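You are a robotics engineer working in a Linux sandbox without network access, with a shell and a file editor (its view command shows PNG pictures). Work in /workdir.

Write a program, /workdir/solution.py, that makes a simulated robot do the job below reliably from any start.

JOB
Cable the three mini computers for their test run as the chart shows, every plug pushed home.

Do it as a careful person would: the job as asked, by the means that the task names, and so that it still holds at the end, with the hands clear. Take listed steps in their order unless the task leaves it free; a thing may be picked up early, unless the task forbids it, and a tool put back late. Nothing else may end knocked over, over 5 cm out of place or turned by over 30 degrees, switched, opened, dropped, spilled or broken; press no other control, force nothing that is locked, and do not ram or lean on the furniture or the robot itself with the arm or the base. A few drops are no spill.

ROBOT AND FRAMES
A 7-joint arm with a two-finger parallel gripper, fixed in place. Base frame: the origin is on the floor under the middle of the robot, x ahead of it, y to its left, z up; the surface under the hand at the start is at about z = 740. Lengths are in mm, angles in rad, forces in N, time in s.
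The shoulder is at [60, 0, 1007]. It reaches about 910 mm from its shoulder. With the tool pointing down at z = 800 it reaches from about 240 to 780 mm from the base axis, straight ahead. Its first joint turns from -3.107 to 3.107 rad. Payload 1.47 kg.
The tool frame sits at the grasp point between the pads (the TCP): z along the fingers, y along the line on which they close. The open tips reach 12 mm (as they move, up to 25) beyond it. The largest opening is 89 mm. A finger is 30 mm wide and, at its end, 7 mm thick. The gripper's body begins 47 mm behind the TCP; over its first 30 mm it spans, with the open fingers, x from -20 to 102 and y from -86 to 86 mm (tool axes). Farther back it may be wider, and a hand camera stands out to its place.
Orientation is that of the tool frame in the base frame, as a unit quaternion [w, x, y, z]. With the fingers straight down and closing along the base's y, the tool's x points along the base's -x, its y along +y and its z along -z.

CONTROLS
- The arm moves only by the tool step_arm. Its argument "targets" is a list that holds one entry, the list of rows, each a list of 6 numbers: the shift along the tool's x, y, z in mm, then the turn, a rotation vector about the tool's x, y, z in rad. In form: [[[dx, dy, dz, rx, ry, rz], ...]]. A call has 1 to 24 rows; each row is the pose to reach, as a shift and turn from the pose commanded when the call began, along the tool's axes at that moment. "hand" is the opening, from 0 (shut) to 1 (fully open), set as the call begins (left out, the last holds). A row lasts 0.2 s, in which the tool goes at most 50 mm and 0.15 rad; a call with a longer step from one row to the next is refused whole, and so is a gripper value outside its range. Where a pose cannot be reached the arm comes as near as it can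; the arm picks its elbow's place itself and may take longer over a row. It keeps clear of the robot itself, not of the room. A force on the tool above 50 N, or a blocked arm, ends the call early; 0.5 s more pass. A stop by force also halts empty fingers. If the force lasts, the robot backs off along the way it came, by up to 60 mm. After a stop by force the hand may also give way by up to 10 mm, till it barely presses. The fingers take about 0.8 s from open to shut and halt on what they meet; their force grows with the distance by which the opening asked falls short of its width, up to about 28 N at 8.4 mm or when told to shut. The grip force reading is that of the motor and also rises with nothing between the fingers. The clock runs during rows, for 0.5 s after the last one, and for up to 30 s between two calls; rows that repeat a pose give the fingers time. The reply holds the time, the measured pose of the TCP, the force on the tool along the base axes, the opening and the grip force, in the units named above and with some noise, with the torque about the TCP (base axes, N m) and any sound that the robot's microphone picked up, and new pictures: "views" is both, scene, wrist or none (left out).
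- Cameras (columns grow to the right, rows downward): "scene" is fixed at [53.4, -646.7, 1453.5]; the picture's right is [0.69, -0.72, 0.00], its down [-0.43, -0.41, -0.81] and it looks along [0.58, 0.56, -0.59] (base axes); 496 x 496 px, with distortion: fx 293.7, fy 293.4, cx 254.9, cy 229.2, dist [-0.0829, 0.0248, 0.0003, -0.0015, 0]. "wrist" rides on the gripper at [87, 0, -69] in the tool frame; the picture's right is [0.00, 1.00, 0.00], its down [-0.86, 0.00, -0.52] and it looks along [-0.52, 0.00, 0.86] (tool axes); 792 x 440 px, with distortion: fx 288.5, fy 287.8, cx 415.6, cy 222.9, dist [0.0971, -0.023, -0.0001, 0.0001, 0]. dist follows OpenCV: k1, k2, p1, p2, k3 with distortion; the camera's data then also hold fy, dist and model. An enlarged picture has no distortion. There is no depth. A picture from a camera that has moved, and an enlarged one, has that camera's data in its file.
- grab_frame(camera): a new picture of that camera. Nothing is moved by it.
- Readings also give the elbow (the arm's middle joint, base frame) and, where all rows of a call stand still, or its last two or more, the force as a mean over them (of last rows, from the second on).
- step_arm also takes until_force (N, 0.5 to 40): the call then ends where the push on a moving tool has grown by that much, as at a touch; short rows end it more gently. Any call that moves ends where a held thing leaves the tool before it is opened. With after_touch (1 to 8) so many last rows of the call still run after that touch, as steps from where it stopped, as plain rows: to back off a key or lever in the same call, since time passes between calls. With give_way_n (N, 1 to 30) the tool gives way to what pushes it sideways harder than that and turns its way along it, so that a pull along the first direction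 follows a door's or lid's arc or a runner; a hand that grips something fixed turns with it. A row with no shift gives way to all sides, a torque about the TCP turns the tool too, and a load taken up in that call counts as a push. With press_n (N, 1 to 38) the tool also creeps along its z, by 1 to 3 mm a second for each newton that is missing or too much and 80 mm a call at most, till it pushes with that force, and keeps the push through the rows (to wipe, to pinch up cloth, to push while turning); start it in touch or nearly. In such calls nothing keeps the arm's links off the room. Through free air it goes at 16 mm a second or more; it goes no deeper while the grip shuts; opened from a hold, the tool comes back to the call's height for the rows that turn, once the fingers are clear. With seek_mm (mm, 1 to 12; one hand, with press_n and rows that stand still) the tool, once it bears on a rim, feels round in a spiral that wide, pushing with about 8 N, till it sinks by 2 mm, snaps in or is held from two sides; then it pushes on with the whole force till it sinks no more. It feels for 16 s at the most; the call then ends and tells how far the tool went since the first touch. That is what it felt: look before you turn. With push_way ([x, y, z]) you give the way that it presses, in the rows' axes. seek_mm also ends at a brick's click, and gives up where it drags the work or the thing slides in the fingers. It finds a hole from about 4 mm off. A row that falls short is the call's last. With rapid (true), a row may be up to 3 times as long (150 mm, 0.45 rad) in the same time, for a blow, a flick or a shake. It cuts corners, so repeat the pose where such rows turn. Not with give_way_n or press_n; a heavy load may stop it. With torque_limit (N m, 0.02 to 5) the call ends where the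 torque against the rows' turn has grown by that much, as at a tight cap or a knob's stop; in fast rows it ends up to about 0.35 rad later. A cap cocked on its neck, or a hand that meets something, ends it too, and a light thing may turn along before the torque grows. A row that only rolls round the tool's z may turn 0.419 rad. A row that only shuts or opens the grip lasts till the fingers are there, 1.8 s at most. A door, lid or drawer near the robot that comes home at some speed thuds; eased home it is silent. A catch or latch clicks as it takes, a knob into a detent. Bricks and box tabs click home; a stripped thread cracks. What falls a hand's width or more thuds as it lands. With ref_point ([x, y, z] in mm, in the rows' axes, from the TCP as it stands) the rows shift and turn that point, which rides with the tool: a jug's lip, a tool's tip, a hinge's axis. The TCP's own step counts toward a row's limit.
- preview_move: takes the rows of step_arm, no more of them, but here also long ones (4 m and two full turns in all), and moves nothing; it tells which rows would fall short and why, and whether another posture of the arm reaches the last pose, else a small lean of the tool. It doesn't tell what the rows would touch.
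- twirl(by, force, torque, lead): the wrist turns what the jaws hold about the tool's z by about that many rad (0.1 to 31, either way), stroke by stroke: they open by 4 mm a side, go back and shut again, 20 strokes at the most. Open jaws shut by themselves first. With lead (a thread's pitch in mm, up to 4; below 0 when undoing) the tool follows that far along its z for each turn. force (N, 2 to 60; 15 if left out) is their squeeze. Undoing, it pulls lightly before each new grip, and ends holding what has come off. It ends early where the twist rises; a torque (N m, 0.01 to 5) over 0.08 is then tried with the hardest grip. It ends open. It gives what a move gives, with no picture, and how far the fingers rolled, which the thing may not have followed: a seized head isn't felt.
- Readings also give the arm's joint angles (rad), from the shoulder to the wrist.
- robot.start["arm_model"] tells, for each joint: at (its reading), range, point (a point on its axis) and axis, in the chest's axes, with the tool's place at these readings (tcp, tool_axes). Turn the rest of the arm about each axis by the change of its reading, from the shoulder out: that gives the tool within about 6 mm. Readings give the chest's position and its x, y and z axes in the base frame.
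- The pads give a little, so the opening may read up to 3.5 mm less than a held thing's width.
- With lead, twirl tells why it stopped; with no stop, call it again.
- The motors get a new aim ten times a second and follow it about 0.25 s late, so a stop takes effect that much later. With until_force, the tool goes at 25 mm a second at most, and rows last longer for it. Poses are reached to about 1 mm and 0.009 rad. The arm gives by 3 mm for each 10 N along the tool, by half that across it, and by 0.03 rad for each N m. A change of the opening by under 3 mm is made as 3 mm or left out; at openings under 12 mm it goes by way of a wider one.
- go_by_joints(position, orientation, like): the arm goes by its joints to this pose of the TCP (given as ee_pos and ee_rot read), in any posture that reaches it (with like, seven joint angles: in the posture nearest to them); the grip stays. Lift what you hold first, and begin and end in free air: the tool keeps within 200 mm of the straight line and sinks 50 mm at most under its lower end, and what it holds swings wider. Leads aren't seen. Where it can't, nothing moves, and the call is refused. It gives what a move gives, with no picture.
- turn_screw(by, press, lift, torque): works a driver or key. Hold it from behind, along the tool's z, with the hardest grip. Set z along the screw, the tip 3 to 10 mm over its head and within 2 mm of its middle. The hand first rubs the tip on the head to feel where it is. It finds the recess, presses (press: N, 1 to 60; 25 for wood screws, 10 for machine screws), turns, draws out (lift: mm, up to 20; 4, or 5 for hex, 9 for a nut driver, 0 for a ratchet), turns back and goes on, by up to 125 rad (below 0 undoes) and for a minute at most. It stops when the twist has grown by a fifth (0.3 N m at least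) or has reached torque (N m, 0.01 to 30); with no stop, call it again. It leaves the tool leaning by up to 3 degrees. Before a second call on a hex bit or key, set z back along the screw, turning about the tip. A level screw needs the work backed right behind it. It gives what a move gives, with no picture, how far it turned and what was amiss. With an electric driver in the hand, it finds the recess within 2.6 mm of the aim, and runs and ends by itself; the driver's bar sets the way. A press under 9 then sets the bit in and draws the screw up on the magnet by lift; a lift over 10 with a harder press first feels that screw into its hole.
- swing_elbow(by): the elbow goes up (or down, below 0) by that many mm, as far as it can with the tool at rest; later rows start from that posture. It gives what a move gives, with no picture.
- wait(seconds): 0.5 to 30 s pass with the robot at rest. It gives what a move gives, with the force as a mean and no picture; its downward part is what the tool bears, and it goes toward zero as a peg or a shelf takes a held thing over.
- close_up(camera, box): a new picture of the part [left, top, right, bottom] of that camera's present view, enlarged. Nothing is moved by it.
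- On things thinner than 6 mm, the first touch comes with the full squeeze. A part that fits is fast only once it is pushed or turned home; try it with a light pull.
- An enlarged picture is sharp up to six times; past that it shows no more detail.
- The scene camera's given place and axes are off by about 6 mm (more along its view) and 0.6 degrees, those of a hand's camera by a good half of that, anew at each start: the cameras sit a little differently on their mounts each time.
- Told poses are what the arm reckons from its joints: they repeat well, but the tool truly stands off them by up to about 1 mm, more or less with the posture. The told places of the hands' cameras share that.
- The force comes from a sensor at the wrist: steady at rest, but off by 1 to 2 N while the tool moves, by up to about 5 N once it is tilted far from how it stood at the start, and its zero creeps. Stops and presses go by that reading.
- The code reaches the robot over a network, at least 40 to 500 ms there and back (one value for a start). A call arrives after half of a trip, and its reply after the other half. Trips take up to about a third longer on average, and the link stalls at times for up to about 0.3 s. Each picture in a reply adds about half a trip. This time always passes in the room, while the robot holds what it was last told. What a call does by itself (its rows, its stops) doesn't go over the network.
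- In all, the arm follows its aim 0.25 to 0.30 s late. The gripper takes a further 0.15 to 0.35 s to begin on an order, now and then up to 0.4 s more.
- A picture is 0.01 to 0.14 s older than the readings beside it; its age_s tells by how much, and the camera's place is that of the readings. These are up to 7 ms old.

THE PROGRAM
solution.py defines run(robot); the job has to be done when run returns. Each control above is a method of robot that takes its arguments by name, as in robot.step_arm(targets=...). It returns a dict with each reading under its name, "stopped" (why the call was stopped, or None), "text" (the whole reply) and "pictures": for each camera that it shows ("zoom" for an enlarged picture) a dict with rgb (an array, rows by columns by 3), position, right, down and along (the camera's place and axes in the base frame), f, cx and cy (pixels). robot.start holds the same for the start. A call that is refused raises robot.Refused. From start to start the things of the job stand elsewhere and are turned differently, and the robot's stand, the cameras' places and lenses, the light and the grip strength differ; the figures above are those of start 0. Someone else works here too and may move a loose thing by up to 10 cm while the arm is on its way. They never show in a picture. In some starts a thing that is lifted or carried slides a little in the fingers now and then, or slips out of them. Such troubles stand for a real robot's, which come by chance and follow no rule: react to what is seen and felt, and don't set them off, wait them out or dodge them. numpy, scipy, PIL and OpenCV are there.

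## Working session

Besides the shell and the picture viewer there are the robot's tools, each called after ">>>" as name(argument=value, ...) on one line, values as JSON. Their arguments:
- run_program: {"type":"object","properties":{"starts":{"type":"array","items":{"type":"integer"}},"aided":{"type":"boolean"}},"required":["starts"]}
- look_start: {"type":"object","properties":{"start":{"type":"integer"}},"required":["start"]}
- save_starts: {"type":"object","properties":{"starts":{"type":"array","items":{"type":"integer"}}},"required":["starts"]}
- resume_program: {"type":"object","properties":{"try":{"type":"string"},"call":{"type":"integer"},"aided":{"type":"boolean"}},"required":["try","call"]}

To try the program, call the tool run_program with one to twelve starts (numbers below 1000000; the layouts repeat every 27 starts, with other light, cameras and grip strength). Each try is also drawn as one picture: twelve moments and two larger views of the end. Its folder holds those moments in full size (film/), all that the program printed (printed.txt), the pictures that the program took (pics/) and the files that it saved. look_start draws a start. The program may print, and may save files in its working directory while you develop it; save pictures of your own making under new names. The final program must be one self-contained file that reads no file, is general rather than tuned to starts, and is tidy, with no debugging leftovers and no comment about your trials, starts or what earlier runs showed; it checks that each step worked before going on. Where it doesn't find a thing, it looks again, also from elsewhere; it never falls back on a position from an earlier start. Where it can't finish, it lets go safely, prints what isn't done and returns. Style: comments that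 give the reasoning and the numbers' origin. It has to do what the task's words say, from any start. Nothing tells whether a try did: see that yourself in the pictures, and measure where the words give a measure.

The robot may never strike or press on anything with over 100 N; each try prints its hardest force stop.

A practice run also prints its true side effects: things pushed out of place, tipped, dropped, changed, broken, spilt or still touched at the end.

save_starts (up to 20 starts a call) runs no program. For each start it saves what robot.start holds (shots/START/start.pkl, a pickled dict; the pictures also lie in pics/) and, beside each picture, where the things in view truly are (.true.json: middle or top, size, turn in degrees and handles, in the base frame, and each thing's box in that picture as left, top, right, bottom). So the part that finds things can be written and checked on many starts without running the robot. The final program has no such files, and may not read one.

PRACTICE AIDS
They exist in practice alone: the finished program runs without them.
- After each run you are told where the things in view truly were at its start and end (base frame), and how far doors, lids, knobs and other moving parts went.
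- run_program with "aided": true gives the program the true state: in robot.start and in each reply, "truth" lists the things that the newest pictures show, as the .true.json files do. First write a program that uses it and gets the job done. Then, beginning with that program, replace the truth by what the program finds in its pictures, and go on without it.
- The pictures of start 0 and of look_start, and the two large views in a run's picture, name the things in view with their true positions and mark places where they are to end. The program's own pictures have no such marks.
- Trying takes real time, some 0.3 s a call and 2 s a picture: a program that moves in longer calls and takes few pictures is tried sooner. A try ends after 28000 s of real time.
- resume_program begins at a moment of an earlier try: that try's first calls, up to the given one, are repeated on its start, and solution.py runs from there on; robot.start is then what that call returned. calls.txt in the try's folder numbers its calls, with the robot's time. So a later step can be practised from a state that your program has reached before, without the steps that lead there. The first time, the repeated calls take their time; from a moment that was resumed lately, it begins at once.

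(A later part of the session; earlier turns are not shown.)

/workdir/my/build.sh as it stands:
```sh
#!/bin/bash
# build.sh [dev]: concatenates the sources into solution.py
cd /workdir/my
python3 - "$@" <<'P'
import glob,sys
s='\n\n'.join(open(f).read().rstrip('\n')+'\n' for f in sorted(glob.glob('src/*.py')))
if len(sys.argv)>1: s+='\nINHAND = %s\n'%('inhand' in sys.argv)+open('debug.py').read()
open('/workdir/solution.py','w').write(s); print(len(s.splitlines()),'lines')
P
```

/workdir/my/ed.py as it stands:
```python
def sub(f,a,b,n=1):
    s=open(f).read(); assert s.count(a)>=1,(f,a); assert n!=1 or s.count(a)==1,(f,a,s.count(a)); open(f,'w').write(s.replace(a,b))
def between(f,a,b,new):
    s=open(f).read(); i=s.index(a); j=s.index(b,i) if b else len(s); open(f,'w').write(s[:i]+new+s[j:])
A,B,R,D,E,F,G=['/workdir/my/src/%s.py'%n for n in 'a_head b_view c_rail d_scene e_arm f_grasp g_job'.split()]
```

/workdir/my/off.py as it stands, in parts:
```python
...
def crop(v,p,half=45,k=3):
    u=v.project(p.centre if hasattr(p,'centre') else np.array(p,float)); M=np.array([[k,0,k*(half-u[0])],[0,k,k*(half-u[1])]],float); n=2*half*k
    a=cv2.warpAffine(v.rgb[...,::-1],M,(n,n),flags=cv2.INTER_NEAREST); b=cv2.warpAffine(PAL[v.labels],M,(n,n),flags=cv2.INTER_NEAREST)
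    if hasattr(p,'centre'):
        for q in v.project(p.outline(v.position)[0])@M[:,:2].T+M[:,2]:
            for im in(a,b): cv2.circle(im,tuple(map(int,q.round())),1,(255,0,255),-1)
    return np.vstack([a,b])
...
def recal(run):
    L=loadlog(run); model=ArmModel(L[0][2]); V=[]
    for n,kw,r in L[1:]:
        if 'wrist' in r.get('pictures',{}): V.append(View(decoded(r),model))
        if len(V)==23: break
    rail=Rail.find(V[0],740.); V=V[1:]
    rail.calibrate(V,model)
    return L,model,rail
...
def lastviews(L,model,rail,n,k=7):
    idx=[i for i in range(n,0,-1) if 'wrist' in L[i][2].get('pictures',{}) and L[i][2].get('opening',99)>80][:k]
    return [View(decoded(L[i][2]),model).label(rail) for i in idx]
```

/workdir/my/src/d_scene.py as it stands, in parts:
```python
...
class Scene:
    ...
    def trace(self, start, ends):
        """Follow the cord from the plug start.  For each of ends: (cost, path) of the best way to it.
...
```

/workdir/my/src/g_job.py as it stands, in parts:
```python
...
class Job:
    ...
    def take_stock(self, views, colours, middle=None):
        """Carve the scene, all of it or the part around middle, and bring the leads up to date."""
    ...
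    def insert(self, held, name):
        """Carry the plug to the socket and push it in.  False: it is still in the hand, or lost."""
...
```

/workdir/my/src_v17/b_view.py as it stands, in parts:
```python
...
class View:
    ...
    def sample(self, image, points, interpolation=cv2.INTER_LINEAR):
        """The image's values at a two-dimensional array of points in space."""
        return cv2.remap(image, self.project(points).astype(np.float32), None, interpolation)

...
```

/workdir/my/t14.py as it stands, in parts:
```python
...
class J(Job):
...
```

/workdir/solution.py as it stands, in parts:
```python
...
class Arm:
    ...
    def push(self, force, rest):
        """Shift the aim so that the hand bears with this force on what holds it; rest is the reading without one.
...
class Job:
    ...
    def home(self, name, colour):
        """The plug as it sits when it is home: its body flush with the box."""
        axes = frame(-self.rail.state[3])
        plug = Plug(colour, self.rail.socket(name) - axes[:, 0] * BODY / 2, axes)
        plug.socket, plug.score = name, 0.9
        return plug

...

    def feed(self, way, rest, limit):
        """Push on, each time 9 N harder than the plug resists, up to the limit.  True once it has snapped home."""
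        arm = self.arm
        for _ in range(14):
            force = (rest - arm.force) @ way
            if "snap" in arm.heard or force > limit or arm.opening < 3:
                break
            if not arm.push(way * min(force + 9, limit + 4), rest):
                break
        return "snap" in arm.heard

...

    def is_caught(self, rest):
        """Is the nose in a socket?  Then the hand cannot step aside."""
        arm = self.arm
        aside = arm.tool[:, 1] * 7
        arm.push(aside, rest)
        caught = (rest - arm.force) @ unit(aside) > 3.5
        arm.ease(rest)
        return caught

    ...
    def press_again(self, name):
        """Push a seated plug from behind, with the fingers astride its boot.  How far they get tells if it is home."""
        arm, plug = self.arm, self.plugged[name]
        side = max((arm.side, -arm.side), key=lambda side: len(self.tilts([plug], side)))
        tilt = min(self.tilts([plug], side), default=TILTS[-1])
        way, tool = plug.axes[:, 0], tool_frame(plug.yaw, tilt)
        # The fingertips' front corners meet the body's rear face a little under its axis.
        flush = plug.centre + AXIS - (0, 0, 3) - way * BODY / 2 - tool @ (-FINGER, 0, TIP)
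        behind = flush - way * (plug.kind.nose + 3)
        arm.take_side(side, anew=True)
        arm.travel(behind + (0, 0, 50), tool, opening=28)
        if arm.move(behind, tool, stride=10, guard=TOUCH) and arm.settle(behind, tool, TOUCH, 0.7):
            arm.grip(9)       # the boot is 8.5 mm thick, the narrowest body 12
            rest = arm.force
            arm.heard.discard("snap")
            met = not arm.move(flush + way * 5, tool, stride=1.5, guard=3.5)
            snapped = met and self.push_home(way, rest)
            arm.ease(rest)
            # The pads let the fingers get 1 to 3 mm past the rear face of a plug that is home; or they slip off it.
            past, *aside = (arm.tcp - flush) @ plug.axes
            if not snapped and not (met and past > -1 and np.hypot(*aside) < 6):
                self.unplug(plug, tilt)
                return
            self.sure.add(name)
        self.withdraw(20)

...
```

```bash
cd /workdir/my; cat > close.py <<'E'
# close.py globs: picks from leads whose two loose ends lie close together
import re,glob,sys,numpy as np
for f in sorted(sum((glob.glob('/workdir/runs/'+g+'*/trace.txt') for g in sys.argv[1:]),[])):
    n=0; last=None
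    for l in open(f):
        m=re.match(r'\s+#(\d+)',l)
        if m: n=int(m[1]); continue
        if l.startswith('best_option'):
            ps=re.findall(r'<(\w+) \[(.*?)\] y(\S+) p\S+ r\S+ s\S+ (.*?)>',l)[:2]; last=None
            if all(p[3] in('','SIDE') for p in ps):
                c=[np.array(p[1].split(),float) for p in ps]; d=np.linalg.norm(c[0]-c[1]); dy=float(ps[0][2])-float(ps[1][2])
                if d<34 or (d<90 and dy>d*0.6): last='%s %d %s d%.0f dyaw%.0f'%(f.split('/')[-2],n,ps[0][0],d,dy)
        elif l.startswith('insert(') and last: print(last,l.rpartition('->')[2][:6]); last=None
E
python3 close.py 02 03 04; sed -n 140,277p src/d_scene.py
```

```text
022_start52 92 green d24 dyaw7  True 
023_start63 95 green d30 dyaw-25  True 
023_start64 39 red d34 dyaw-1  True 
024_start112 221 blue d23 dyaw23  True 
024_start139 197 blue d26 dyaw-7  True 
024_start139 444 black d30 dyaw9  True 
024_start65 270 black d23 dyaw-9  True 
027_start92 324 black d22 dyaw-9  True 
032_start119 297 yellow d34 dyaw4  True 
032_start166 261 blue d15 dyaw-2  True 
032_start77 274 yellow d32 dyaw22  True 
032_start79 772 black d17 dyaw4  True 
032_start80 272 yellow d26 dyaw-1  False
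032_start81 191 yellow d30 dyaw0  True 
033_start90 96 green d30 dyaw-23  True 
033_start91 35 red d34 dyaw-1  True 
033_start95 184 blue d33 dyaw-3  True 
035_start156 136 green d33 dyaw-2  True 
035_start220 777 black d37 dyaw28  True 
035_start247 438 black d13 dyaw-8  True 
035_start247 829 blue d37 dyaw49  False
035_start274 240 blue d26 dyaw-2  True 
035_start274 503 black d33 dyaw22  True 
036_start220 115 blue d29 dyaw-8  True 
036_start247 103 blue d29 dyaw-7  True 
036_start247 434 green d52 dyaw104  False
036_start274 35 blue d29 dyaw-7  True 
037_start102 176 red d30 dyaw8  True 
037_start156 168 red d32 dyaw3  True 
037_start156 626 green d49 dyaw40  True 
037_start220 33 blue d29 dyaw-7  True 
037_start220 515 black d15 dyaw168  False
037_start274 35 blue d29 dyaw-7  True 
037_start274 713 red d28 dyaw-14  True 
038_start301 33 blue d29 dyaw-6  True 
038_start328 35 blue d29 dyaw-7  True 
038_start355 35 blue d29 dyaw-7  True 
041_start131 549 yellow d29 dyaw-3  False
041_start158 238 yellow d45 dyaw29  True 
041_start173 302 black d23 dyaw-9  True 
class Scene:
    """The space over the bench, carved by several views into cells of each lead's colour."""
    CELL = np.array([1.5, 1.5, 3.0])
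    LEVELS = 21      # up to just above the sockets

    def __init__(self, views, rail, near, far):
        self.views, self.rail = views, rail
        self.origin = np.array([*near, rail.bench + CORD_RADIUS])
        nx, ny = np.ceil((np.array(far) - near) / self.CELL[:2]).astype(int)
        warps = [[view.matrix @ np.c_[(0, self.CELL[1], 0), (self.CELL[0], 0, 0),
                                      self.origin + (0, 0, level * self.CELL[2]) - view.position]
                  for level in range(self.LEVELS)] for view in views]

        def spread(image, levels):
            """Each cell gets the value of the pixel that looks through it."""
            flags = cv2.INTER_NEAREST | cv2.WARP_INVERSE_MAP
            return np.array([cv2.warpPerspective(image, warp, (ny, nx), flags=flags) for warp in levels])

        votes = np.zeros((BLACK + 1, self.LEVELS, nx, ny), np.uint8)
        for view, levels in zip(views, warps):
            cells = spread(view.labels, levels)
            for label in range(BENCH, BLACK + 1):
                votes[label] += cells == label
        most, bare, seen = votes[YELLOW:].max(0), votes[BENCH], votes.sum(0, dtype=np.uint8)
        support = most * ((most >= 2) & (most >= 5 * bare) & (2 * most >= seen))
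        # Two views can meet in a ghost.  A cell is kept if, for some view, nothing
        # along its line of sight is borne out by more views.
        solid = np.zeros(support.shape, bool)
        for view, levels in zip(views, warps):
            best = np.max([cv2.warpPerspective(plane, warp, view.size, flags=cv2.INTER_NEAREST)
                           for plane, warp in zip(support, levels)], 0)
            best = spread(cv2.dilate(best, square(3)) * (view.labels > BENCH), levels)
            solid |= (best > 0) & (support >= np.minimum(best, 4))
        cells = np.where(solid, YELLOW + votes[YELLOW:].argmax(0), np.where(seen > 1, BENCH, UNKNOWN))
        self.cells = np.ascontiguousarray(cells.astype(np.uint8).transpose(1, 2, 0))
        parts, _ = ndimage.label(self.cells > BENCH, np.ones((3, 3, 3)))
        real = (np.bincount(parts.ravel()) >= 40)[parts] & (parts > 0)      # 40 cells are 10 mm of cord
        self.obstacles = self.origin + np.argwhere(real) * self.CELL, self.cells[real]
        self.tolls = {}

    def at(self, points, cells=None):
        cells = self.cells if cells is None else cells
        index = np.rint((points - self.origin) / self.CELL).astype(int)
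        index[..., 2] = np.maximum(index[..., 2], 0)
        inside = ((index >= 0) & (index < cells.shape)).all(-1)
        index[~inside] = 0
        return cells[index[..., 0], index[..., 1], index[..., 2]] * inside

    def forget(self, path):
        """Keep later traces off the cord along this path."""
        points = self.obstacles[0]
        near = points[cKDTree(path).query(points)[0] < 6]
        self.cells[tuple(np.rint((near - self.origin) / self.CELL).astype(int).T)] = UNKNOWN
        self.tolls.clear()

    def guess_plugs(self, colour, spot, on_side, roll):
        """Try a plug's shape all ways round near this spot, and fit the best two to the pictures."""
        half = Plug(colour, spot, None, on_side).half[1]
        body = lattice(np.linspace(-12, 12, 7), np.array([-1, 0, 1]) * (half - 1.5), (-3, 3)).reshape(-1, 3)
        boot = lattice(np.linspace(-16, -28, 7), (-1, 1), (0,)).reshape(-1, 3)
        around = np.r_[lattice(np.linspace(-12, 12, 5), np.array([-1, 1]) * (half + 3), (0,)).reshape(-1, 3),
                       lattice((-20, -24), (-6.5, 6.5), (0,)).reshape(-1, 3),
                       lattice((19, 23), (-4.5, 4.5), (0,)).reshape(-1, 3)]
        weights = np.r_[[1 / len(body)] * len(body), [0.4 / len(boot)] * len(boot), [-0.5 / len(around)] * len(around)]
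        frames = np.array([frame(yaw) for yaw in np.arange(0, 2 * np.pi, np.pi / 12)])
        shifts = lattice(np.arange(-9, 9.1, 3), (-2, 0, 2), (-3, 0, 3)).reshape(-1, 3)
        turned = np.einsum("fij,spj->fspi", frames, shifts[:, None] + np.r_[body, boot, around])
        fits = (self.at(spot + turned) == colour) @ weights
        ways = fits.max(1)
        peaks = np.argsort(-ways * (ways >= ndimage.maximum_filter1d(ways, 5, mode="wrap")))[:2]
        guesses = [Plug(colour, spot + frames[f] @ shifts[fits[f].argmax()], frames[f] @ frame(0, 0, roll), on_side)
                   for f in peaks if ways[f] > 0.6]
        return [plug.fit(self.views, self.rail.bench) for plug in guesses]

    def find_plugs(self, colour):
        """Plugs are where the colour is too thick for a cord."""
        thick = ndimage.uniform_filter((self.cells == colour).astype(np.float32), (7, 7, 3))
        plugs = []
        for _ in range(12):
            cell = np.array(np.unravel_index(thick.argmax(), thick.shape))
            if thick.max() < 0.6:
                break
            i, j, k = np.maximum(cell - (7, 7, 5), 0)
            thick[i:cell[0] + 8, j:cell[1] + 8, k:cell[2] + 6] = 0
            spot = self.origin + cell * self.CELL
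            # Only the flat video plug looks different when it stands on its side or leans on a cord.
            for pose in ((False, 0), (True, 0), (False, 0.65), (False, -0.65))[:4 if KIND[colour] is VIDEO else 1]:
                if not any(p.score > 0.7 and np.linalg.norm(spot - p.centre) < 16 for p in plugs):
                    plugs += self.guess_plugs(colour, spot, *pose)
        kept = []
        for plug in sorted(plugs, key=lambda p: -p.score):
            if plug.score > 0.3 and all(np.linalg.norm(plug.centre - p.centre) > 13 for p in kept):
                kept.append(plug)
        return kept

    def trace(self, start, ends):
        """Follow the cord from the plug start.  For each of ends: (cost, path) of the best way to it.

        A beam search over place and heading.  Leaving the colour and bending cost; the cord's known
        length tells its own far end from a neighbour's where cords cross or run side by side.
        An end of None stands for wherever the cord is last seen.
        """
        if start.colour not in self.tolls:
            own = ndimage.uniform_filter((self.cells == start.colour).astype(np.float32), (3, 3, 1))
            covered = ndimage.maximum_filter((self.cells != BENCH) & (self.cells != start.colour), (3, 3, 3))
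            toll = (1 - np.minimum(1.5 * own, 1)) * np.where(covered, 0.25, 1).astype(np.float32)
            self.tolls[start.colour] = toll - 0.25      # counted from the toll outside the scene
        tolls, length, stride = self.tolls[start.colour], CORD_LENGTH[start.colour], 5.0
        bend, climb = lattice(np.linspace(-0.48, 0.48, 9), (-3.0, 0.0, 3.0)).reshape(-1, 2).T
        place, yaw, cost = start.tail[None], np.array([start.yaw + np.pi]), np.zeros(1)
        history, best = [], [(np.inf, None)] * len(ends)
        for step in range(1, int((length + 30) / stride)):
            parent = np.repeat(np.arange(len(yaw)), len(bend))
            yaw = (yaw[:, None] + bend).ravel()
            rise = np.tile(climb, len(place))
            place = place[parent] + heading(yaw) * np.sqrt(stride ** 2 - 0.5 * rise ** 2)[:, None]
            place[:, 2] = np.maximum(place[:, 2] + rise, self.origin[2])
            cost = (cost[:, None] + 2 * bend ** 2 + 0.03 * abs(climb)).ravel() + self.at(place, tolls) + 0.25
            order = np.argsort(cost)[:4000]
            state = np.rint(np.c_[place[order] / (3, 3, 4), yaw[order] / 0.24]).astype(np.int64)
            keep = order[np.sort(np.unique(state @ (10 ** 9, 10 ** 6, 10 ** 3, 1), return_index=True)[1])[:500]]
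            place, yaw, cost = place[keep], yaw[keep], cost[keep]
            history.append((place, parent[keep]))
            for k, end in enumerate(ends):
                total = cost - 0.2 * step      # a little less than a step over unseen ground costs
                if end is not None:
                    offset = (end.tail - place) @ end.axes
                    total = (cost + np.sum((offset / (5, 3, 5)) ** 2, 1) + (wrap(yaw - end.yaw) / 0.4) ** 2
                             + ((step * stride + offset[:, 0] - length) / 7) ** 2)
                if total.min() < best[k][0]:
                    path, i = [], total.argmin()
                    for places, parents in history[::-1]:
                        path.append(places[i])
                        i = parents[i]
                    best[k] = total.min(), np.array([start.tail] + path[::-1])
        return best
```

```bash
cd /workdir/my; cat off.py; cat t20.py; ls ../runs/032_start80 ../runs/035_start247 | grep -v top_ | head -20
```

```text
# offline harness: execute the src files into one namespace
import glob,pickle,os,sys,time
_src=''.join(open(f).read() for f in sorted(glob.glob('/workdir/my/src/*.py')))
exec(compile(_src,'src','exec'))
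np.set_printoptions(suppress=True,precision=2,linewidth=200)
S7=(10,18,23,12,3,20,25,4,22,8,13,24)
PAL=np.array([(90,90,90),(235,235,235),(0,200,230),(40,40,220),(40,170,40),(220,90,30),(0,0,0)],np.uint8)
def load7(st):
    s,log=pickle.load(open(f'/workdir/runs/007_start{st}/log.pkl','rb'))
    mount=ArmModel(s); V=[View(r,mount) for t,r in log if t in('over','cal')]
    rail=Rail.find(V[0],740.); g=rail.state[:2].copy(); ok=rail.calibrate(V,mount); assert ok
    views=[View(r,mount).label(rail) for t,r in log if t=='survey']
    T=[]
    for t,r in log:
        for q in r['truth']:
            if 'plug' in q['name'] and not any(np.linalg.norm(np.array(q['centre'])-o['centre'])<5 for o in T): T.append(q)
    return rail,mount,views,T,g
def topview(sc,k=2):
    c=sc.cells; occ=c>BENCH; top=c.shape[2]-1-occ[...,::-1].argmax(-1)
    lab=np.where(occ.any(-1),np.take_along_axis(c,top[...,None],-1)[...,0],np.where(c[...,2]>0,1,0))
    im=PAL[lab].astype(float); h=np.where(occ.any(-1),top,0)[...,None]/30.
    im=(im*(1-h)+h*np.array([255,0,255])).astype(np.uint8)
    im=cv2.resize(im[::-1,::-1],None,fx=k,fy=k,interpolation=cv2.INTER_NEAREST)
    def px(p):
        p=np.asarray(p,float); i=(p[...,:2]-sc.origin[:2])/sc.CELL[:2]
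        return np.stack([(c.shape[1]-0.5-i[...,1])*k,(c.shape[0]-0.5-i[...,0])*k],-1).round().astype(np.int32)
    return im,px
def drawplug(im,px,p,col=(255,0,255),txt=None):
    h=p.half; c=np.array([(1,1),(1,-1),(-1,-1),(-1,1)])*h[:2]@p.axes[:,:2].T+p.centre
    cv2.polylines(im,[px(c)],True,col,1); cv2.line(im,tuple(map(int,px(p.centre))),tuple(map(int,px(p.centre+24*p.axes[:,0]))),col,1)
    cv2.putText(im,txt or '%.2f'%p.score,tuple(map(int,px(p.centre+32*p.axes[:,0])+[-12,0])),0,0.4,col,1)
def truthplug(q):
    col={'yel':YELLOW,'red':RED,'gre':GREEN,'blu':BLUE,'bla':BLACK}[q['name'][:3]]
    a=np.radians(q['yaw']+90); c=np.array(q['centre'])+heading(a)*(12-KIND[col].nose)/2
    return col,c,a
def crop(v,p,half=45,k=3):
    u=v.project(p.centre if hasattr(p,'centre') else np.array(p,float)); M=np.array([[k,0,k*(half-u[0])],[0,k,k*(half-u[1])]],float); n=2*half*k
    a=cv2.warpAffine(v.rgb[...,::-1],M,(n,n),flags=cv2.INTER_NEAREST); b=cv2.warpAffine(PAL[v.labels],M,(n,n),flags=cv2.INTER_NEAREST)
    if hasattr(p,'centre'):
        for q in v.project(p.outline(v.position)[0])@M[:,:2].T+M[:,2]:
            for im in(a,b): cv2.circle(im,tuple(map(int,q.round())),1,(255,0,255),-1)
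    return np.vstack([a,b])
def nearviews(views,c,n=6):
    c=np.array(c,float)
    return sorted((v for v in views if v.sample(v.labels,c[None,None],0)),key=lambda v:np.linalg.norm(v.position-c))[:n]
def loadlog(run):
    f=open(glob.glob('/workdir/runs/'+run+'*')[0]+'/log.pkl','rb'); L=[]
    while True:
        try: L.append(pickle.load(f))
        except Exception: return L
def decoded(r):
    return dict(r,pictures={k:dict(p,rgb=cv2.imdecode(p['rgb'],1)) for k,p in r['pictures'].items()})
def short(r):
    return '; '.join(l for l in r['text'].splitlines() if not l.startswith(('chest','joints allow','clock','opening','finger_force')))
def recal(run):
    L=loadlog(run); model=ArmModel(L[0][2]); V=[]
    for n,kw,r in L[1:]:
        if 'wrist' in r.get('pictures',{}): V.append(View(decoded(r),model))
        if len(V)==23: break
    rail=Rail.find(V[0],740.); V=V[1:]
    rail.calibrate(V,model)
    return L,model,rail
def takes(run):
    """(call number of the hover picture, colour, centre, yaw, pitch, roll, score) for each take"""
    import re
    out=[]; n=hover=0
    for l in open(glob.glob('/workdir/runs/'+run+'*')[0]+'/trace.txt'):
        m=re.match(r'\s+#(\d+)',l)
        if m: n=int(m[1])
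        m=re.match(r'take\(<(\w+) \[ *([-\d.]+) +([-\d.]+) +([-\d.]+) *\] y(\S+) p(\S+) r(\S+) s(\S+) >',l)
        if m and float(m[8])>0: out.append((n,'? bench yellow red green blue black'.split().index(m[1]),np.array(m.groups()[1:4],float),*np.radians(np.array(m.groups()[4:7],float)),float(m[8])))
    return out
def lastviews(L,model,rail,n,k=7):
    idx=[i for i in range(n,0,-1) if 'wrist' in L[i][2].get('pictures',{}) and L[i][2].get('opening',99)>80][:k]
    return [View(decoded(L[i][2]),model).label(rail) for i in idx]
from t14 import *
from multiprocessing import Pool
def one(run):
    j,sc=first(run); j.find_weaves(); order=[]
    w=sorted(l.left for l in j.woven)
    while j.woven and j.leads:
        link,lead=j.choose(); order.append(link.left); j.leads.remove(lead) if False else None
        j.leads=[l for l in j.leads if l is not lead]
        for n in link[1:]: j.plugged[n]=j.home(n,link.colour)
    return int(run.split('start')[1])%27,run,w,order
if __name__=='__main__':
    runs=[os.path.basename(d) for d in sorted(glob.glob('/workdir/runs/0[123]*_start*')) if os.path.basename(d)[:3] in('011','013','014','022','023','024','027','032','033','035') and os.path.exists(d+'/log.pkl')]
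    R=sorted(Pool(4).map(one,runs,1))
    for r in R:
        if r[2] or r[0] in (4,21): print(r)
    print(len(R))
../runs/032_start80:
calls.txt
film.png
final.png
printed.txt
solution.py
trace.txt

../runs/035_start247:
calls.txt
film.png
final.png
printed.txt
solution.py
trace.txt
```

```bash
cd /workdir/my; ls ../runs/*/log.pkl | cut -d/ -f3 | tr '\n' ' '; df -h /workdir | tail -1; cat t14.py | head -30; nproc
```

```text
007_start10 007_start12 007_start13 007_start18 007_start20 007_start22 007_start23 007_start24 007_start25 007_start3 007_start4 007_start8 015_start50 016_start50 019_start50 020_start50 021_start50 026_start139 028_start92 029_start92 041_start131 041_start136 041_start150 041_start154 041_start158 041_start163 041_start173 /dev/vda        252G  6.1G   76G   8% /
from off import *
class J(Job):
    def __init__(s,rail):
        s.rail=rail; s.plugged={}; s.leads=[]; s.woven=set(); s.tried=defaultdict(list)
def first(run):
    fn='cache_%s.pkl'%run
    L=loadlog(run); model=ArmModel(L[0][2]); V=[]
    for n,kw,r in L[1:]:
        if 'wrist' in r.get('pictures',{}): V.append(View(decoded(r),model))
        if len(V)==23: break
    rail=Rail.find(V[0],740.); V=V[1:]; rail.calibrate(V,model)
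    j=J(rail); sc,_=j.take_stock(V[5:11]+V[16:22],COLOURS); return j,sc
if __name__=='__main__':
  rows=[]
  for run in sys.argv[1:]:
    j,sc=first(run); tiles=[]
    for a,b in itertools.combinations(j.leads,2):
        fine=lambda p: np.concatenate([np.linspace(u,v,5,endpoint=False) for u,v in zip(p[:-1],p[1:])])
        A,B=fine(a.path),fine(b.path); d,i=cKDTree(B[:,:2]).query(A[:,:2])
        ks=[k for k in range(len(d)) if d[k]<1.0 and d[k]==d[max(k-10,0):k+10].min()]
        for k in ks:
            p=np.r_[(A[k,:2]+B[i[k],:2])/2,j.rail.bench+6]
            lab=[int(v.sample(v.labels,p[None,None],0)[0,0]) for v in sc.views]
            print(run,a.colour,b.colour,p.round(),'z',A[k,2].round(),B[i[k],2].round(),'votes',lab.count(a.colour),lab.count(b.colour))
        if ks:
            p=np.r_[A[ks].mean(0)[:2],745]; v=nearviews(sc.views,p)[0]; tiles.append(crop(v,p,50,3)[:300])
    rows+=tiles
  while len(rows)%6: rows.append(rows[0]*0)
  cv2.imwrite('w.png',np.vstack([np.hstack(rows[k:k+6]) for k in range(0,len(rows),6)]))
2
```

```bash
cd /workdir/my; cat > t21.py <<'E'
from off import *
import re
from t14 import J
tiles=[]
for run in sys.argv[1:]:
    L,model,rail=recal(run); n=0; todo=[]
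    for l in open('/workdir/runs/'+run+'/trace.txt'):
        m=re.match(r'\s+#(\d+)',l)
        if m: n=int(m[1]); continue
        if l.startswith('best_option'):
            ps=re.findall(r'<(\w+) \[(.*?)\] y(\S+) p\S+ r\S+ s\S+ (.*?)>',l)[:2]
            c=[np.array(p[1].split(),float) for p in ps]; d=np.linalg.norm(c[0]-c[1]); dy=float(ps[0][2])-float(ps[1][2])
            if all(p[3] in('','SIDE') for p in ps) and (d<37 or abs(dy)>10) and d<100: todo.append((n,'? bench yellow red green blue black'.split().index(ps[0][0]),np.mean(c,0)))
    for n,col,c in todo:
        j=J(rail); sc,found=j.take_stock(lastviews(L,model,rail,n,6),[col],c[1])
        if not found: continue
        lead=min(found,key=lambda l:np.linalg.norm(l.ends[0].centre-c)); p=lead.path[:,:2]
        if len(p)<3: continue
        h=len(p)//2; d,i=cKDTree(p[h+8:]).query(p[:h-8]); k=d.argmin()
        foot=sc.origin[:2]+np.argwhere((sc.cells==col).any(-1))*sc.CELL[:2]; T=cKDTree(foot)
        w=T.query_ball_point(p,9,return_length=True)*2.25/18
        near=np.flatnonzero(d<7)
        print(run,n,col,'gap %.1f at %d'%(d[k],k),'n',len(near),'median w %.1f'%np.median(w),'neck',w[near].round(0))
        if d[k]<9:
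            q=np.r_[p[k],746]; v=min((v for v in sc.views if v.sample(v.labels,q[None,None],0)),key=lambda v:np.linalg.norm((v.position-q)[:2])); t=crop(v,q,100,2)[:400].copy(); cv2.putText(t,'%s %d'%(run[4:],n),(4,14),0,.5,(255,0,255)); tiles.append(t)
while len(tiles)%4: tiles.append(tiles[0]*0)
cv2.imwrite('w.png',np.vstack([np.hstack(tiles[k:k+4]) for k in range(0,len(tiles),4)]))
E
timeout 570 python3 t21.py 041_start131 041_start158 041_start173 041_start136 041_start163
```

```text
041_start131 229 2 gap 8.4 at 11 n 0 median w 7.1 neck []
041_start131 246 2 gap 1.8 at 5 n 12 median w 8.5 neck [10. 11. 11.  9.  8.  8.  8.  9. 11. 12. 13. 13.]
041_start131 265 2 gap 0.6 at 18 n 10 median w 6.5 neck [ 8.  6.  5.  6. 10.  8.  7.  7.  8.  9.]
041_start131 494 2 gap 2.1 at 4 n 21 median w 6.1 neck [ 9.  7.  6.  5.  6.  8.  8.  8.  7.  6.  6.  6.  8.  9. 10.  9.  8.  6.  7.  8.  9.]
041_start131 533 2 gap 0.7 at 21 n 9 median w 5.6 neck [10.  8.  9. 10.  8.  7.  7.  7.  8.]
041_start131 549 2 gap 2.4 at 24 n 7 median w 5.8 neck [9. 8. 7. 7. 6. 7. 8.]
041_start158 206 2 gap 9.3 at 18 n 0 median w 7.0 neck []
041_start158 223 2 gap 0.2 at 8 n 11 median w 7.9 neck [10.  9.  9.  9.  8.  8.  8.  8.  8.  8.  9.]
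041_start158 238 2 gap 2.0 at 10 n 4 median w 5.8 neck [10.  9.  9.  9.]
041_start173 302 6 gap 23.8 at 3 n 0 median w 4.5 neck []
```

View /workdir/my/w.png

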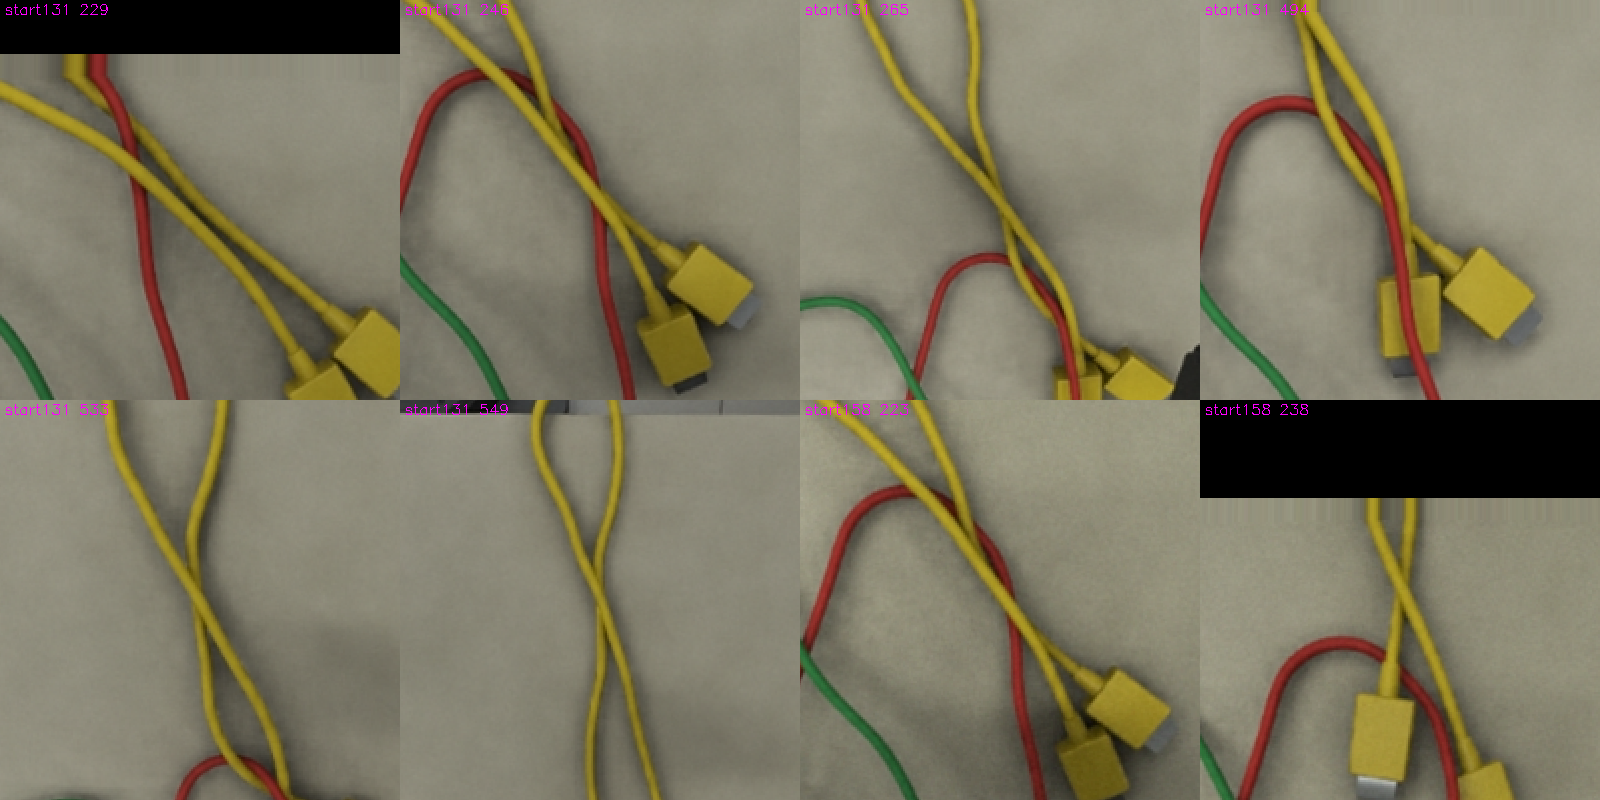

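```bash
cd /workdir/my; cp -r src src_v18; python3 - <<'E'
exec(open('ed.py').read())
between(G,'    def feed(self','    def is_caught','''    def feed(self, way, rest, limit, stray=3.0):
        """Push on, each time 9 N harder than the plug resists, up to the limit.  True once it has snapped home.

        A sound push keeps to its line within 2.5 mm.  A hand that strays is levering the plug out of its fingers.
        """
        arm, start = self.arm, self.arm.tcp
        for _ in range(14):
            force, aside = (rest - arm.force) @ way, np.linalg.norm(np.cross(arm.tcp - start, way))
            if "snap" in arm.heard or force > limit or aside > stray or arm.opening < 3:
                break
            if not arm.push(way * min(force + 9, limit + 4), rest):
                break
        return "snap" in arm.heard

    def push_home(self, way, rest, stray=3.0):
        """The snap comes a millimetre before the plug is flush, so one more push follows it."""
        arm = self.arm
        if self.feed(way, rest, 36.5, stray):       # plugs take up to about 35 N
            arm.push(way * np.clip((rest - arm.force) @ way + 8, 20, 36), rest)
        return "snap" in arm.heard

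''')
sub(G,'snapped = met and self.push_home(way, rest)','snapped = met and self.push_home(way, rest, stray=6)      # half the rear face\'s height')
E
./build.sh dev; echo "STEPS = 45" >> ../solution.py; rm -f ../runs/041_*/log.pkl
```

```text
1893 lines
```

>>> run_program(starts=[131,185,212,136,190,188,189])

```text
start 131: the program ran to its end; ended at 1780 s after 647 calls; force stops 0; side effects: none; picture: runs/042_start131/film.png
truly, at the start (base frame, mm): yellow video lead middle [451.0, 334.0, 744.0]; yellow video plug middle [562.0, 407.0, 746.0], turned -64.0 degrees; yellow video plug middle [572.0, 366.0, 746.0], turned -63.0 degrees; red network lead middle [432.0, 263.0, 745.0]; red network plug middle [547.0, 276.0, 746.0], turned -96.0 degrees; red network plug middle [555.0, 237.0, 746.0], turned -93.0 degrees; green network lead middle [488.0, 143.0, 743.0]; green network plug middle [603.0, 168.0, 746.0], turned -80.0 degrees; green network plug middle [611.0, 127.0, 746.0], turned -80.0 degrees; blue network lead middle [432.0, 32.0, 743.0]; blue network plug middle [529.0, 104.0, 746.0], turned -64.0 degrees; blue network plug middle [548.0, 66.0, 746.0], turned -63.0 degrees; black power lead middle [417.0, -55.0, 743.0]; black power plug middle [525.0, -3.0, 746.0], turned -75.0 degrees; black power plug middle [536.0, -44.0, 746.0], turned -75.0 degrees; black power lead middle [401.0, -150.0, 743.0]
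truly, at the end (base frame, mm): yellow video lead middle [592.0, 239.0, 780.0]; yellow video plug middle [664.0, 424.0, 788.0], turned 94.0 degrees; yellow video plug middle [665.0, 59.0, 788.0], turned -91.0 degrees; red network lead middle [554.0, 284.0, 766.0]; red network plug middle [667.0, 348.0, 788.0], turned -89.0 degrees; red network plug middle [667.0, 221.0, 788.0], turned -91.0 degrees; green network lead middle [564.0, 209.0, 766.0]; green network plug middle [667.0, 312.0, 788.0], turned -89.0 degrees; green network plug middle [667.0, 95.0, 788.0], turned -91.0 degrees; blue network lead middle [585.0, 122.0, 774.0]; blue network plug middle [667.0, 276.0, 788.0], turned -88.0 degrees; blue network plug middle [667.0, -32.0, 788.0], turned -91.0 degrees; black power lead middle [591.0, -11.0, 778.0]; black power plug middle [665.0, 149.0, 788.0], turned -89.0 degrees; black power plug middle [665.0, -164.0, 788.0], turned -89.0 degrees; black power lead middle [565.0, -88.0, 767.0]
calls 647 clock 1779.6 survey_all@94 flip@208 insert-fail@208 tip@208 put_down@215 survey_all@231 flip@250 pull_out@284 draw_out@339 press_again@339 pull_out@354 survey_all@402 flip@444 survey_all@473 survey_all@545 take-fail@584 pick-fail@584 pull_out@599 END snaps=14@638 black:A5,B5,C5

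start 185: the program ran to its end; ended at 1861 s after 657 calls; force stops 0; side effects: none; picture: runs/042_start185/film.png
truly, at the start (base frame, mm): yellow video lead middle [451.0, 334.0, 744.0]; yellow video plug middle [562.0, 407.0, 746.0], turned -64.0 degrees; yellow video plug middle [572.0, 366.0, 746.0], turned -63.0 degrees; red network lead middle [432.0, 263.0, 745.0]; red network plug middle [547.0, 276.0, 746.0], turned -96.0 degrees; red network plug middle [555.0, 237.0, 746.0], turned -93.0 degrees; green network lead middle [488.0, 143.0, 743.0]; green network plug middle [603.0, 168.0, 746.0], turned -80.0 degrees; green network plug middle [611.0, 127.0, 746.0], turned -80.0 degrees; blue network lead middle [432.0, 32.0, 743.0]; blue network plug middle [529.0, 104.0, 746.0], turned -64.0 degrees; blue network plug middle [548.0, 66.0, 746.0], turned -63.0 degrees; black power lead middle [417.0, -55.0, 743.0]; black power plug middle [525.0, -3.0, 746.0], turned -75.0 degrees; black power plug middle [536.0, -44.0, 746.0], turned -75.0 degrees; black power lead middle [401.0, -150.0, 743.0]
truly, at the end (base frame, mm): yellow video lead middle [611.0, 242.0, 788.0]; yellow video plug middle [665.0, 59.0, 788.0], turned -91.0 degrees; yellow video plug middle [665.0, 425.0, 788.0], turned -89.0 degrees; red network lead middle [554.0, 292.0, 764.0]; red network plug middle [667.0, 348.0, 788.0], turned -90.0 degrees; red network plug middle [667.0, 221.0, 788.0], turned -90.0 degrees; green network lead middle [564.0, 208.0, 765.0]; green network plug middle [667.0, 312.0, 788.0], turned -89.0 degrees; green network plug middle [667.0, 94.0, 788.0], turned -91.0 degrees; blue network lead middle [586.0, 122.0, 773.0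]; blue network plug middle [667.0, 276.0, 788.0], turned -89.0 degrees; blue network plug middle [667.0, -32.0, 788.0], turned -91.0 degrees; black power lead middle [586.0, -6.0, 774.0]; black power plug middle [665.0, 149.0, 787.0], turned -89.0 degrees; black power plug middle [665.0, -163.0, 788.0], turned -91.0 degrees; black power lead middle [565.0, -88.0, 767.0]
calls 657 clock 1860.6 survey_all@90 survey_all@160 survey_all@226 pull_out@243 pull_out@260 insert-fail@275 put_down@277 flip@318 survey_all@346 survey_all@411 press_again@459 pull_out@474 POP@549 draw_out@549 put_down@554 press_again@554 pull_out@581 END snaps=15@650 black:A6,B5,C5

start 212: the program ran to its end; ended at 1890 s after 690 calls; force stops 0; side effects: none; picture: runs/042_start212/film.png
truly, at the start (base frame, mm): yellow video lead middle [451.0, 334.0, 744.0]; yellow video plug middle [562.0, 407.0, 746.0], turned -64.0 degrees; yellow video plug middle [572.0, 366.0, 746.0], turned -63.0 degrees; red network lead middle [432.0, 263.0, 745.0]; red network plug middle [547.0, 276.0, 746.0], turned -96.0 degrees; red network plug middle [555.0, 237.0, 746.0], turned -93.0 degrees; green network lead middle [488.0, 143.0, 743.0]; green network plug middle [603.0, 168.0, 746.0], turned -80.0 degrees; green network plug middle [611.0, 127.0, 746.0], turned -80.0 degrees; blue network lead middle [432.0, 32.0, 743.0]; blue network plug middle [529.0, 104.0, 746.0], turned -64.0 degrees; blue network plug middle [548.0, 66.0, 746.0], turned -63.0 degrees; black power lead middle [417.0, -55.0, 743.0]; black power plug middle [525.0, -3.0, 746.0], turned -75.0 degrees; black power plug middle [536.0, -44.0, 746.0], turned -75.0 degrees; black power lead middle [401.0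, -150.0, 743.0]
truly, at the end (base frame, mm): yellow video lead middle [613.0, 241.0, 788.0]; yellow video plug middle [665.0, 58.0, 788.0], turned -90.0 degrees; red network lead middle [554.0, 284.0, 764.0]; red network plug middle [667.0, 348.0, 788.0], turned -89.0 degrees; red network plug middle [667.0, 221.0, 788.0], turned -91.0 degrees; green network lead middle [564.0, 209.0, 766.0]; green network plug middle [667.0, 312.0, 788.0], turned -89.0 degrees; green network plug middle [667.0, 95.0, 788.0], turned -91.0 degrees; blue network lead middle [586.0, 122.0, 773.0]; blue network plug middle [667.0, 276.0, 788.0], turned -89.0 degrees; blue network plug middle [667.0, -32.0, 788.0], turned -91.0 degrees; black power lead middle [586.0, -7.0, 774.0]; black power plug middle [665.0, 149.0, 788.0], turned -89.0 degrees; black power plug middle [665.0, -163.0, 788.0], turned -91.0 degrees; black power lead middle [565.0, -89.0, 767.0]; black power plug middle [665.0, 22.0, 788.0], turned -89.0 degrees
calls 690 clock 1890.1 survey_all@95 survey_all@160 survey_all@226 pull_out@243 pull_out@260 take-fail@275 pick-fail@275 flip@320 survey_all@350 survey_all@417 pull_out@463 pull_out@514 survey_all@528 pull_out@544 take-fail@570 pick-fail@570 pull_out@589 pull_out@639 END snaps=14@683 black:A6,B5,C5

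start 136: the program ran to its end; ended at 1518 s after 555 calls; force stops 0; side effects: none; picture: runs/042_start136/film.png
truly, at the start (base frame, mm): yellow video lead middle [420.0, 409.0, 743.0]; yellow video plug middle [541.0, 456.0, 746.0], turned -78.0 degrees; yellow video plug middle [549.0, 414.0, 746.0], turned -78.0 degrees; red network lead middle [460.0, 283.0, 743.0]; red network plug middle [581.0, 276.0, 746.0], turned -103.0 degrees; red network plug middle [571.0, 235.0, 746.0], turned -103.0 degrees; green network lead middle [348.0, 158.0, 744.0]; green network plug middle [465.0, 185.0, 746.0], turned -89.0 degrees; green network plug middle [469.0, 146.0, 747.0], turned -86.0 degrees; blue network lead middle [408.0, 127.0, 744.0]; blue network plug middle [523.0, 87.0, 746.0], turned -119.0 degrees; blue network plug middle [500.0, 51.0, 746.0], turned -117.0 degrees; black power lead middle [424.0, -2.0, 743.0]; black power plug middle [544.0, -5.0, 746.0], turned -102.0 degrees; black power plug middle [535.0, -47.0, 746.0], turned -102.0 degrees; black power lead middle [429.0, -134.0, 743.0]
truly, at the end (base frame, mm): yellow video lead middle [541.0, 240.0, 780.0]; yellow video plug middle [614.0, 425.0, 788.0], turned -88.0 degrees; yellow video plug middle [615.0, 58.0, 788.0], turned -90.0 degrees; red network lead middle [504.0, 285.0, 764.0]; red network plug middle [617.0, 348.0, 788.0], turned -89.0 degrees; red network plug middle [617.0, 221.0, 788.0], turned -90.0 degrees; green network lead middle [514.0, 204.0, 766.0]; green network plug middle [617.0, 312.0, 788.0], turned -89.0 degrees; green network plug middle [617.0, 94.0, 788.0], turned -91.0 degrees; blue network lead middle [535.0, 122.0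, 775.0]; blue network plug middle [617.0, 276.0, 788.0], turned -89.0 degrees; blue network plug middle [617.0, -33.0, 788.0], turned -91.0 degrees; black power lead middle [514.0, -89.0, 765.0]; black power plug middle [615.0, 22.0, 788.0], turned -89.0 degrees; black power plug middle [615.0, -200.0, 788.0], turned -91.0 degrees; black power lead middle [537.0, -7.0, 776.0]
calls 555 clock 1518.3 survey_all@148 survey_all@220 seek@320 insert-fail@323 put_down@328 press_again@383 pull_out@400 survey_all@469 pull_out@509 END snaps=14@548 black:A5,B5,C6

start 190: the program ran to its end; ended at 1500 s after 557 calls; force stops 0; side effects: none; picture: runs/042_start190/film.png
truly, at the start (base frame, mm): yellow video lead middle [420.0, 409.0, 743.0]; yellow video plug middle [541.0, 456.0, 746.0], turned -78.0 degrees; yellow video plug middle [549.0, 414.0, 746.0], turned -78.0 degrees; red network lead middle [460.0, 283.0, 743.0]; red network plug middle [581.0, 276.0, 746.0], turned -103.0 degrees; red network plug middle [571.0, 235.0, 746.0], turned -103.0 degrees; green network lead middle [348.0, 158.0, 744.0]; green network plug middle [465.0, 185.0, 746.0], turned -89.0 degrees; green network plug middle [469.0, 146.0, 747.0], turned -86.0 degrees; blue network lead middle [408.0, 127.0, 744.0]; blue network plug middle [523.0, 87.0, 746.0], turned -119.0 degrees; blue network plug middle [500.0, 51.0, 746.0], turned -117.0 degrees; black power lead middle [424.0, -2.0, 743.0]; black power plug middle [544.0, -5.0, 746.0], turned -102.0 degrees; black power plug middle [535.0, -47.0, 746.0], turned -102.0 degrees; black power lead middle [429.0, -134.0, 743.0]
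truly, at the end (base frame, mm): yellow video lead middle [540.0, 242.0, 780.0]; yellow video plug middle [615.0, 425.0, 788.0], turned -88.0 degrees; red network lead middle [504.0, 285.0, 764.0]; red network plug middle [617.0, 348.0, 788.0], turned -90.0 degrees; red network plug middle [617.0, 221.0, 788.0], turned -91.0 degrees; green network lead middle [513.0, 204.0, 766.0]; green network plug middle [617.0, 312.0, 788.0], turned -89.0 degrees; blue network lead middle [535.0, 122.0, 775.0]; blue network plug middle [617.0, 276.0, 788.0], turned -89.0 degrees; blue network plug middle [617.0, -32.0, 788.0], turned -91.0 degrees; black power lead middle [514.0, -88.0, 765.0]; black power plug middle [615.0, 22.0, 788.0], turned -90.0 degrees; black power plug middle [615.0, -199.0, 788.0], turned -91.0 degrees; black power lead middle [536.0, -6.0, 776.0]; black power plug middle [615.0, 149.0, 788.0], turned -89.0 degrees; black power plug middle [615.0, -163.0, 787.0], turned -92.0 degrees
calls 557 clock 1500.1 survey_all@141 survey_all@209 draw_out@339 press_again@339 survey_all@380 pull_out@395 survey_all@472 pull_out@512 END snaps=14@548 black:A5,B5,C5

start 188: the program ran to its end; ended at 1111 s after 447 calls; force stops 0; side effects: none; picture: runs/042_start188/film.png
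truly, at the start (base frame, mm): yellow video lead middle [429.0, 302.0, 743.0]; yellow video plug middle [557.0, 286.0, 746.0], turned -107.0 degrees; yellow video plug middle [545.0, 245.0, 746.0], turned -107.0 degrees; red network lead middle [403.0, 178.0, 743.0]; red network plug middle [514.0, 130.0, 746.0], turned -123.0 degrees; red network plug middle [491.0, 95.0, 746.0], turned -123.0 degrees; green network lead middle [355.0, 41.0, 743.0]; green network plug middle [475.0, 21.0, 746.0], turned -110.0 degrees; green network plug middle [461.0, -19.0, 746.0], turned -110.0 degrees; blue network lead middle [471.0, -45.0, 743.0]; blue network plug middle [582.0, 6.0, 746.0], turned -98.0 degrees; blue network plug middle [576.0, -35.0, 746.0], turned -98.0 degrees; black power lead middle [391.0, -186.0, 743.0]; black power plug middle [509.0, -169.0, 746.0], turned -92.0 degrees; black power plug middle [507.0, -211.0, 746.0], turned -92.0 degrees; black power lead middle [466.0, -273.0, 743.0]
truly, at the end (base frame, mm): yellow video lead middle [541.0, 91.0, 779.0]; yellow video plug middle [615.0, 275.0, 788.0], turned -89.0 degrees; yellow video plug middle [615.0, -91.0, 788.0], turned -91.0 degrees; red network lead middle [504.0, 132.0, 763.0]; red network plug middle [617.0, 198.0, 788.0], turned -90.0 degrees; red network plug middle [617.0, 71.0, 788.0], turned -90.0 degrees; green network lead middle [514.0, 53.0, 766.0]; green network plug middle [617.0, 162.0, 788.0], turned -90.0 degrees; green network plug middle [617.0, -56.0, 788.0], turned -90.0 degrees; blue network lead middle [541.0, -31.0, 772.0]; blue network plug middle [617.0, 126.0, 788.0], turned -89.0 degrees; blue network plug middle [617.0, -182.0, 788.0], turned -91.0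 degrees; black power lead middle [535.0, -157.0, 778.0]; black power plug middle [615.0, -1.0, 788.0], turned -89.0 degrees; black power plug middle [615.0, -313.0, 788.0], turned -91.0 degrees; black power lead middle [504.0, -319.0, 765.0]
calls 447 clock 1111.2 survey_all@149 END snaps=14@438 black:A7,C235,C5

start 189: the program ran to its end; ended at 1508 s after 562 calls; force stops 0; side effects: none; picture: runs/042_start189/film.png
truly, at the start (base frame, mm): yellow video lead middle [443.0, 257.0, 743.0]; yellow video plug middle [572.0, 260.0, 746.0], turned -98.0 degrees; yellow video plug middle [567.0, 218.0, 746.0], turned -98.0 degrees; red network lead middle [457.0, 114.0, 743.0]; red network plug middle [570.0, 158.0, 746.0], turned -79.0 degrees; red network plug middle [578.0, 117.0, 746.0], turned -79.0 degrees; green network lead middle [483.0, 14.0, 743.0]; green network plug middle [604.0, 23.0, 746.0], turned -96.0 degrees; green network plug middle [600.0, -19.0, 746.0], turned -96.0 degrees; blue network lead middle [409.0, -110.0, 743.0]; blue network plug middle [526.0, -78.0, 746.0], turned -85.0 degrees; blue network plug middle [529.0, -120.0, 746.0], turned -85.0 degrees; black power lead middle [493.0, -159.0, 743.0]; black power plug middle [614.0, -152.0, 746.0], turned -103.0 degrees; black power plug middle [604.0, -193.0, 746.0], turned -103.0 degrees; black power lead middle [497.0, -261.0, 743.0]
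truly, at the end (base frame, mm): yellow video lead middle [590.0, 91.0, 779.0]; yellow video plug middle [665.0, 275.0, 788.0], turned -89.0 degrees; yellow video plug middle [665.0, -91.0, 788.0], turned -91.0 degrees; red network lead middle [554.0, 130.0, 764.0]; red network plug middle [667.0, 198.0, 788.0], turned -90.0 degrees; red network plug middle [667.0, 71.0, 788.0], turned -90.0 degrees; green network lead middle [564.0, 54.0, 766.0]; green network plug middle [667.0, 162.0, 788.0], turned -89.0 degrees; green network plug middle [667.0, -55.0, 788.0], turned -91.0 degrees; blue network lead middle [585.0, -28.0, 779.0]; blue network plug middle [667.0, 126.0, 788.0], turned -89.0 degrees; blue network plug middle [667.0, -182.0, 788.0], turned -91.0 degrees; black power lead middle [584.0, -157.0, 778.0]; black power plug middle [665.0, -1.0, 788.0], turned -88.0 degrees; black power plug middle [665.0, -313.0, 788.0], turned -92.0 degrees; black power lead middle [555.0, -307.0, 763.0]
calls 562 clock 1508.3 survey_all@93 insert-fail@241 put_down@243 survey_all@330 pull_out@422 pull_out@441 take-fail@453 pick-fail@453 pull_out@472 survey_all@486 take-fail@500 pick-fail@500 pull_out@516 END snaps=14@553 black:A5,B4,C5
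```

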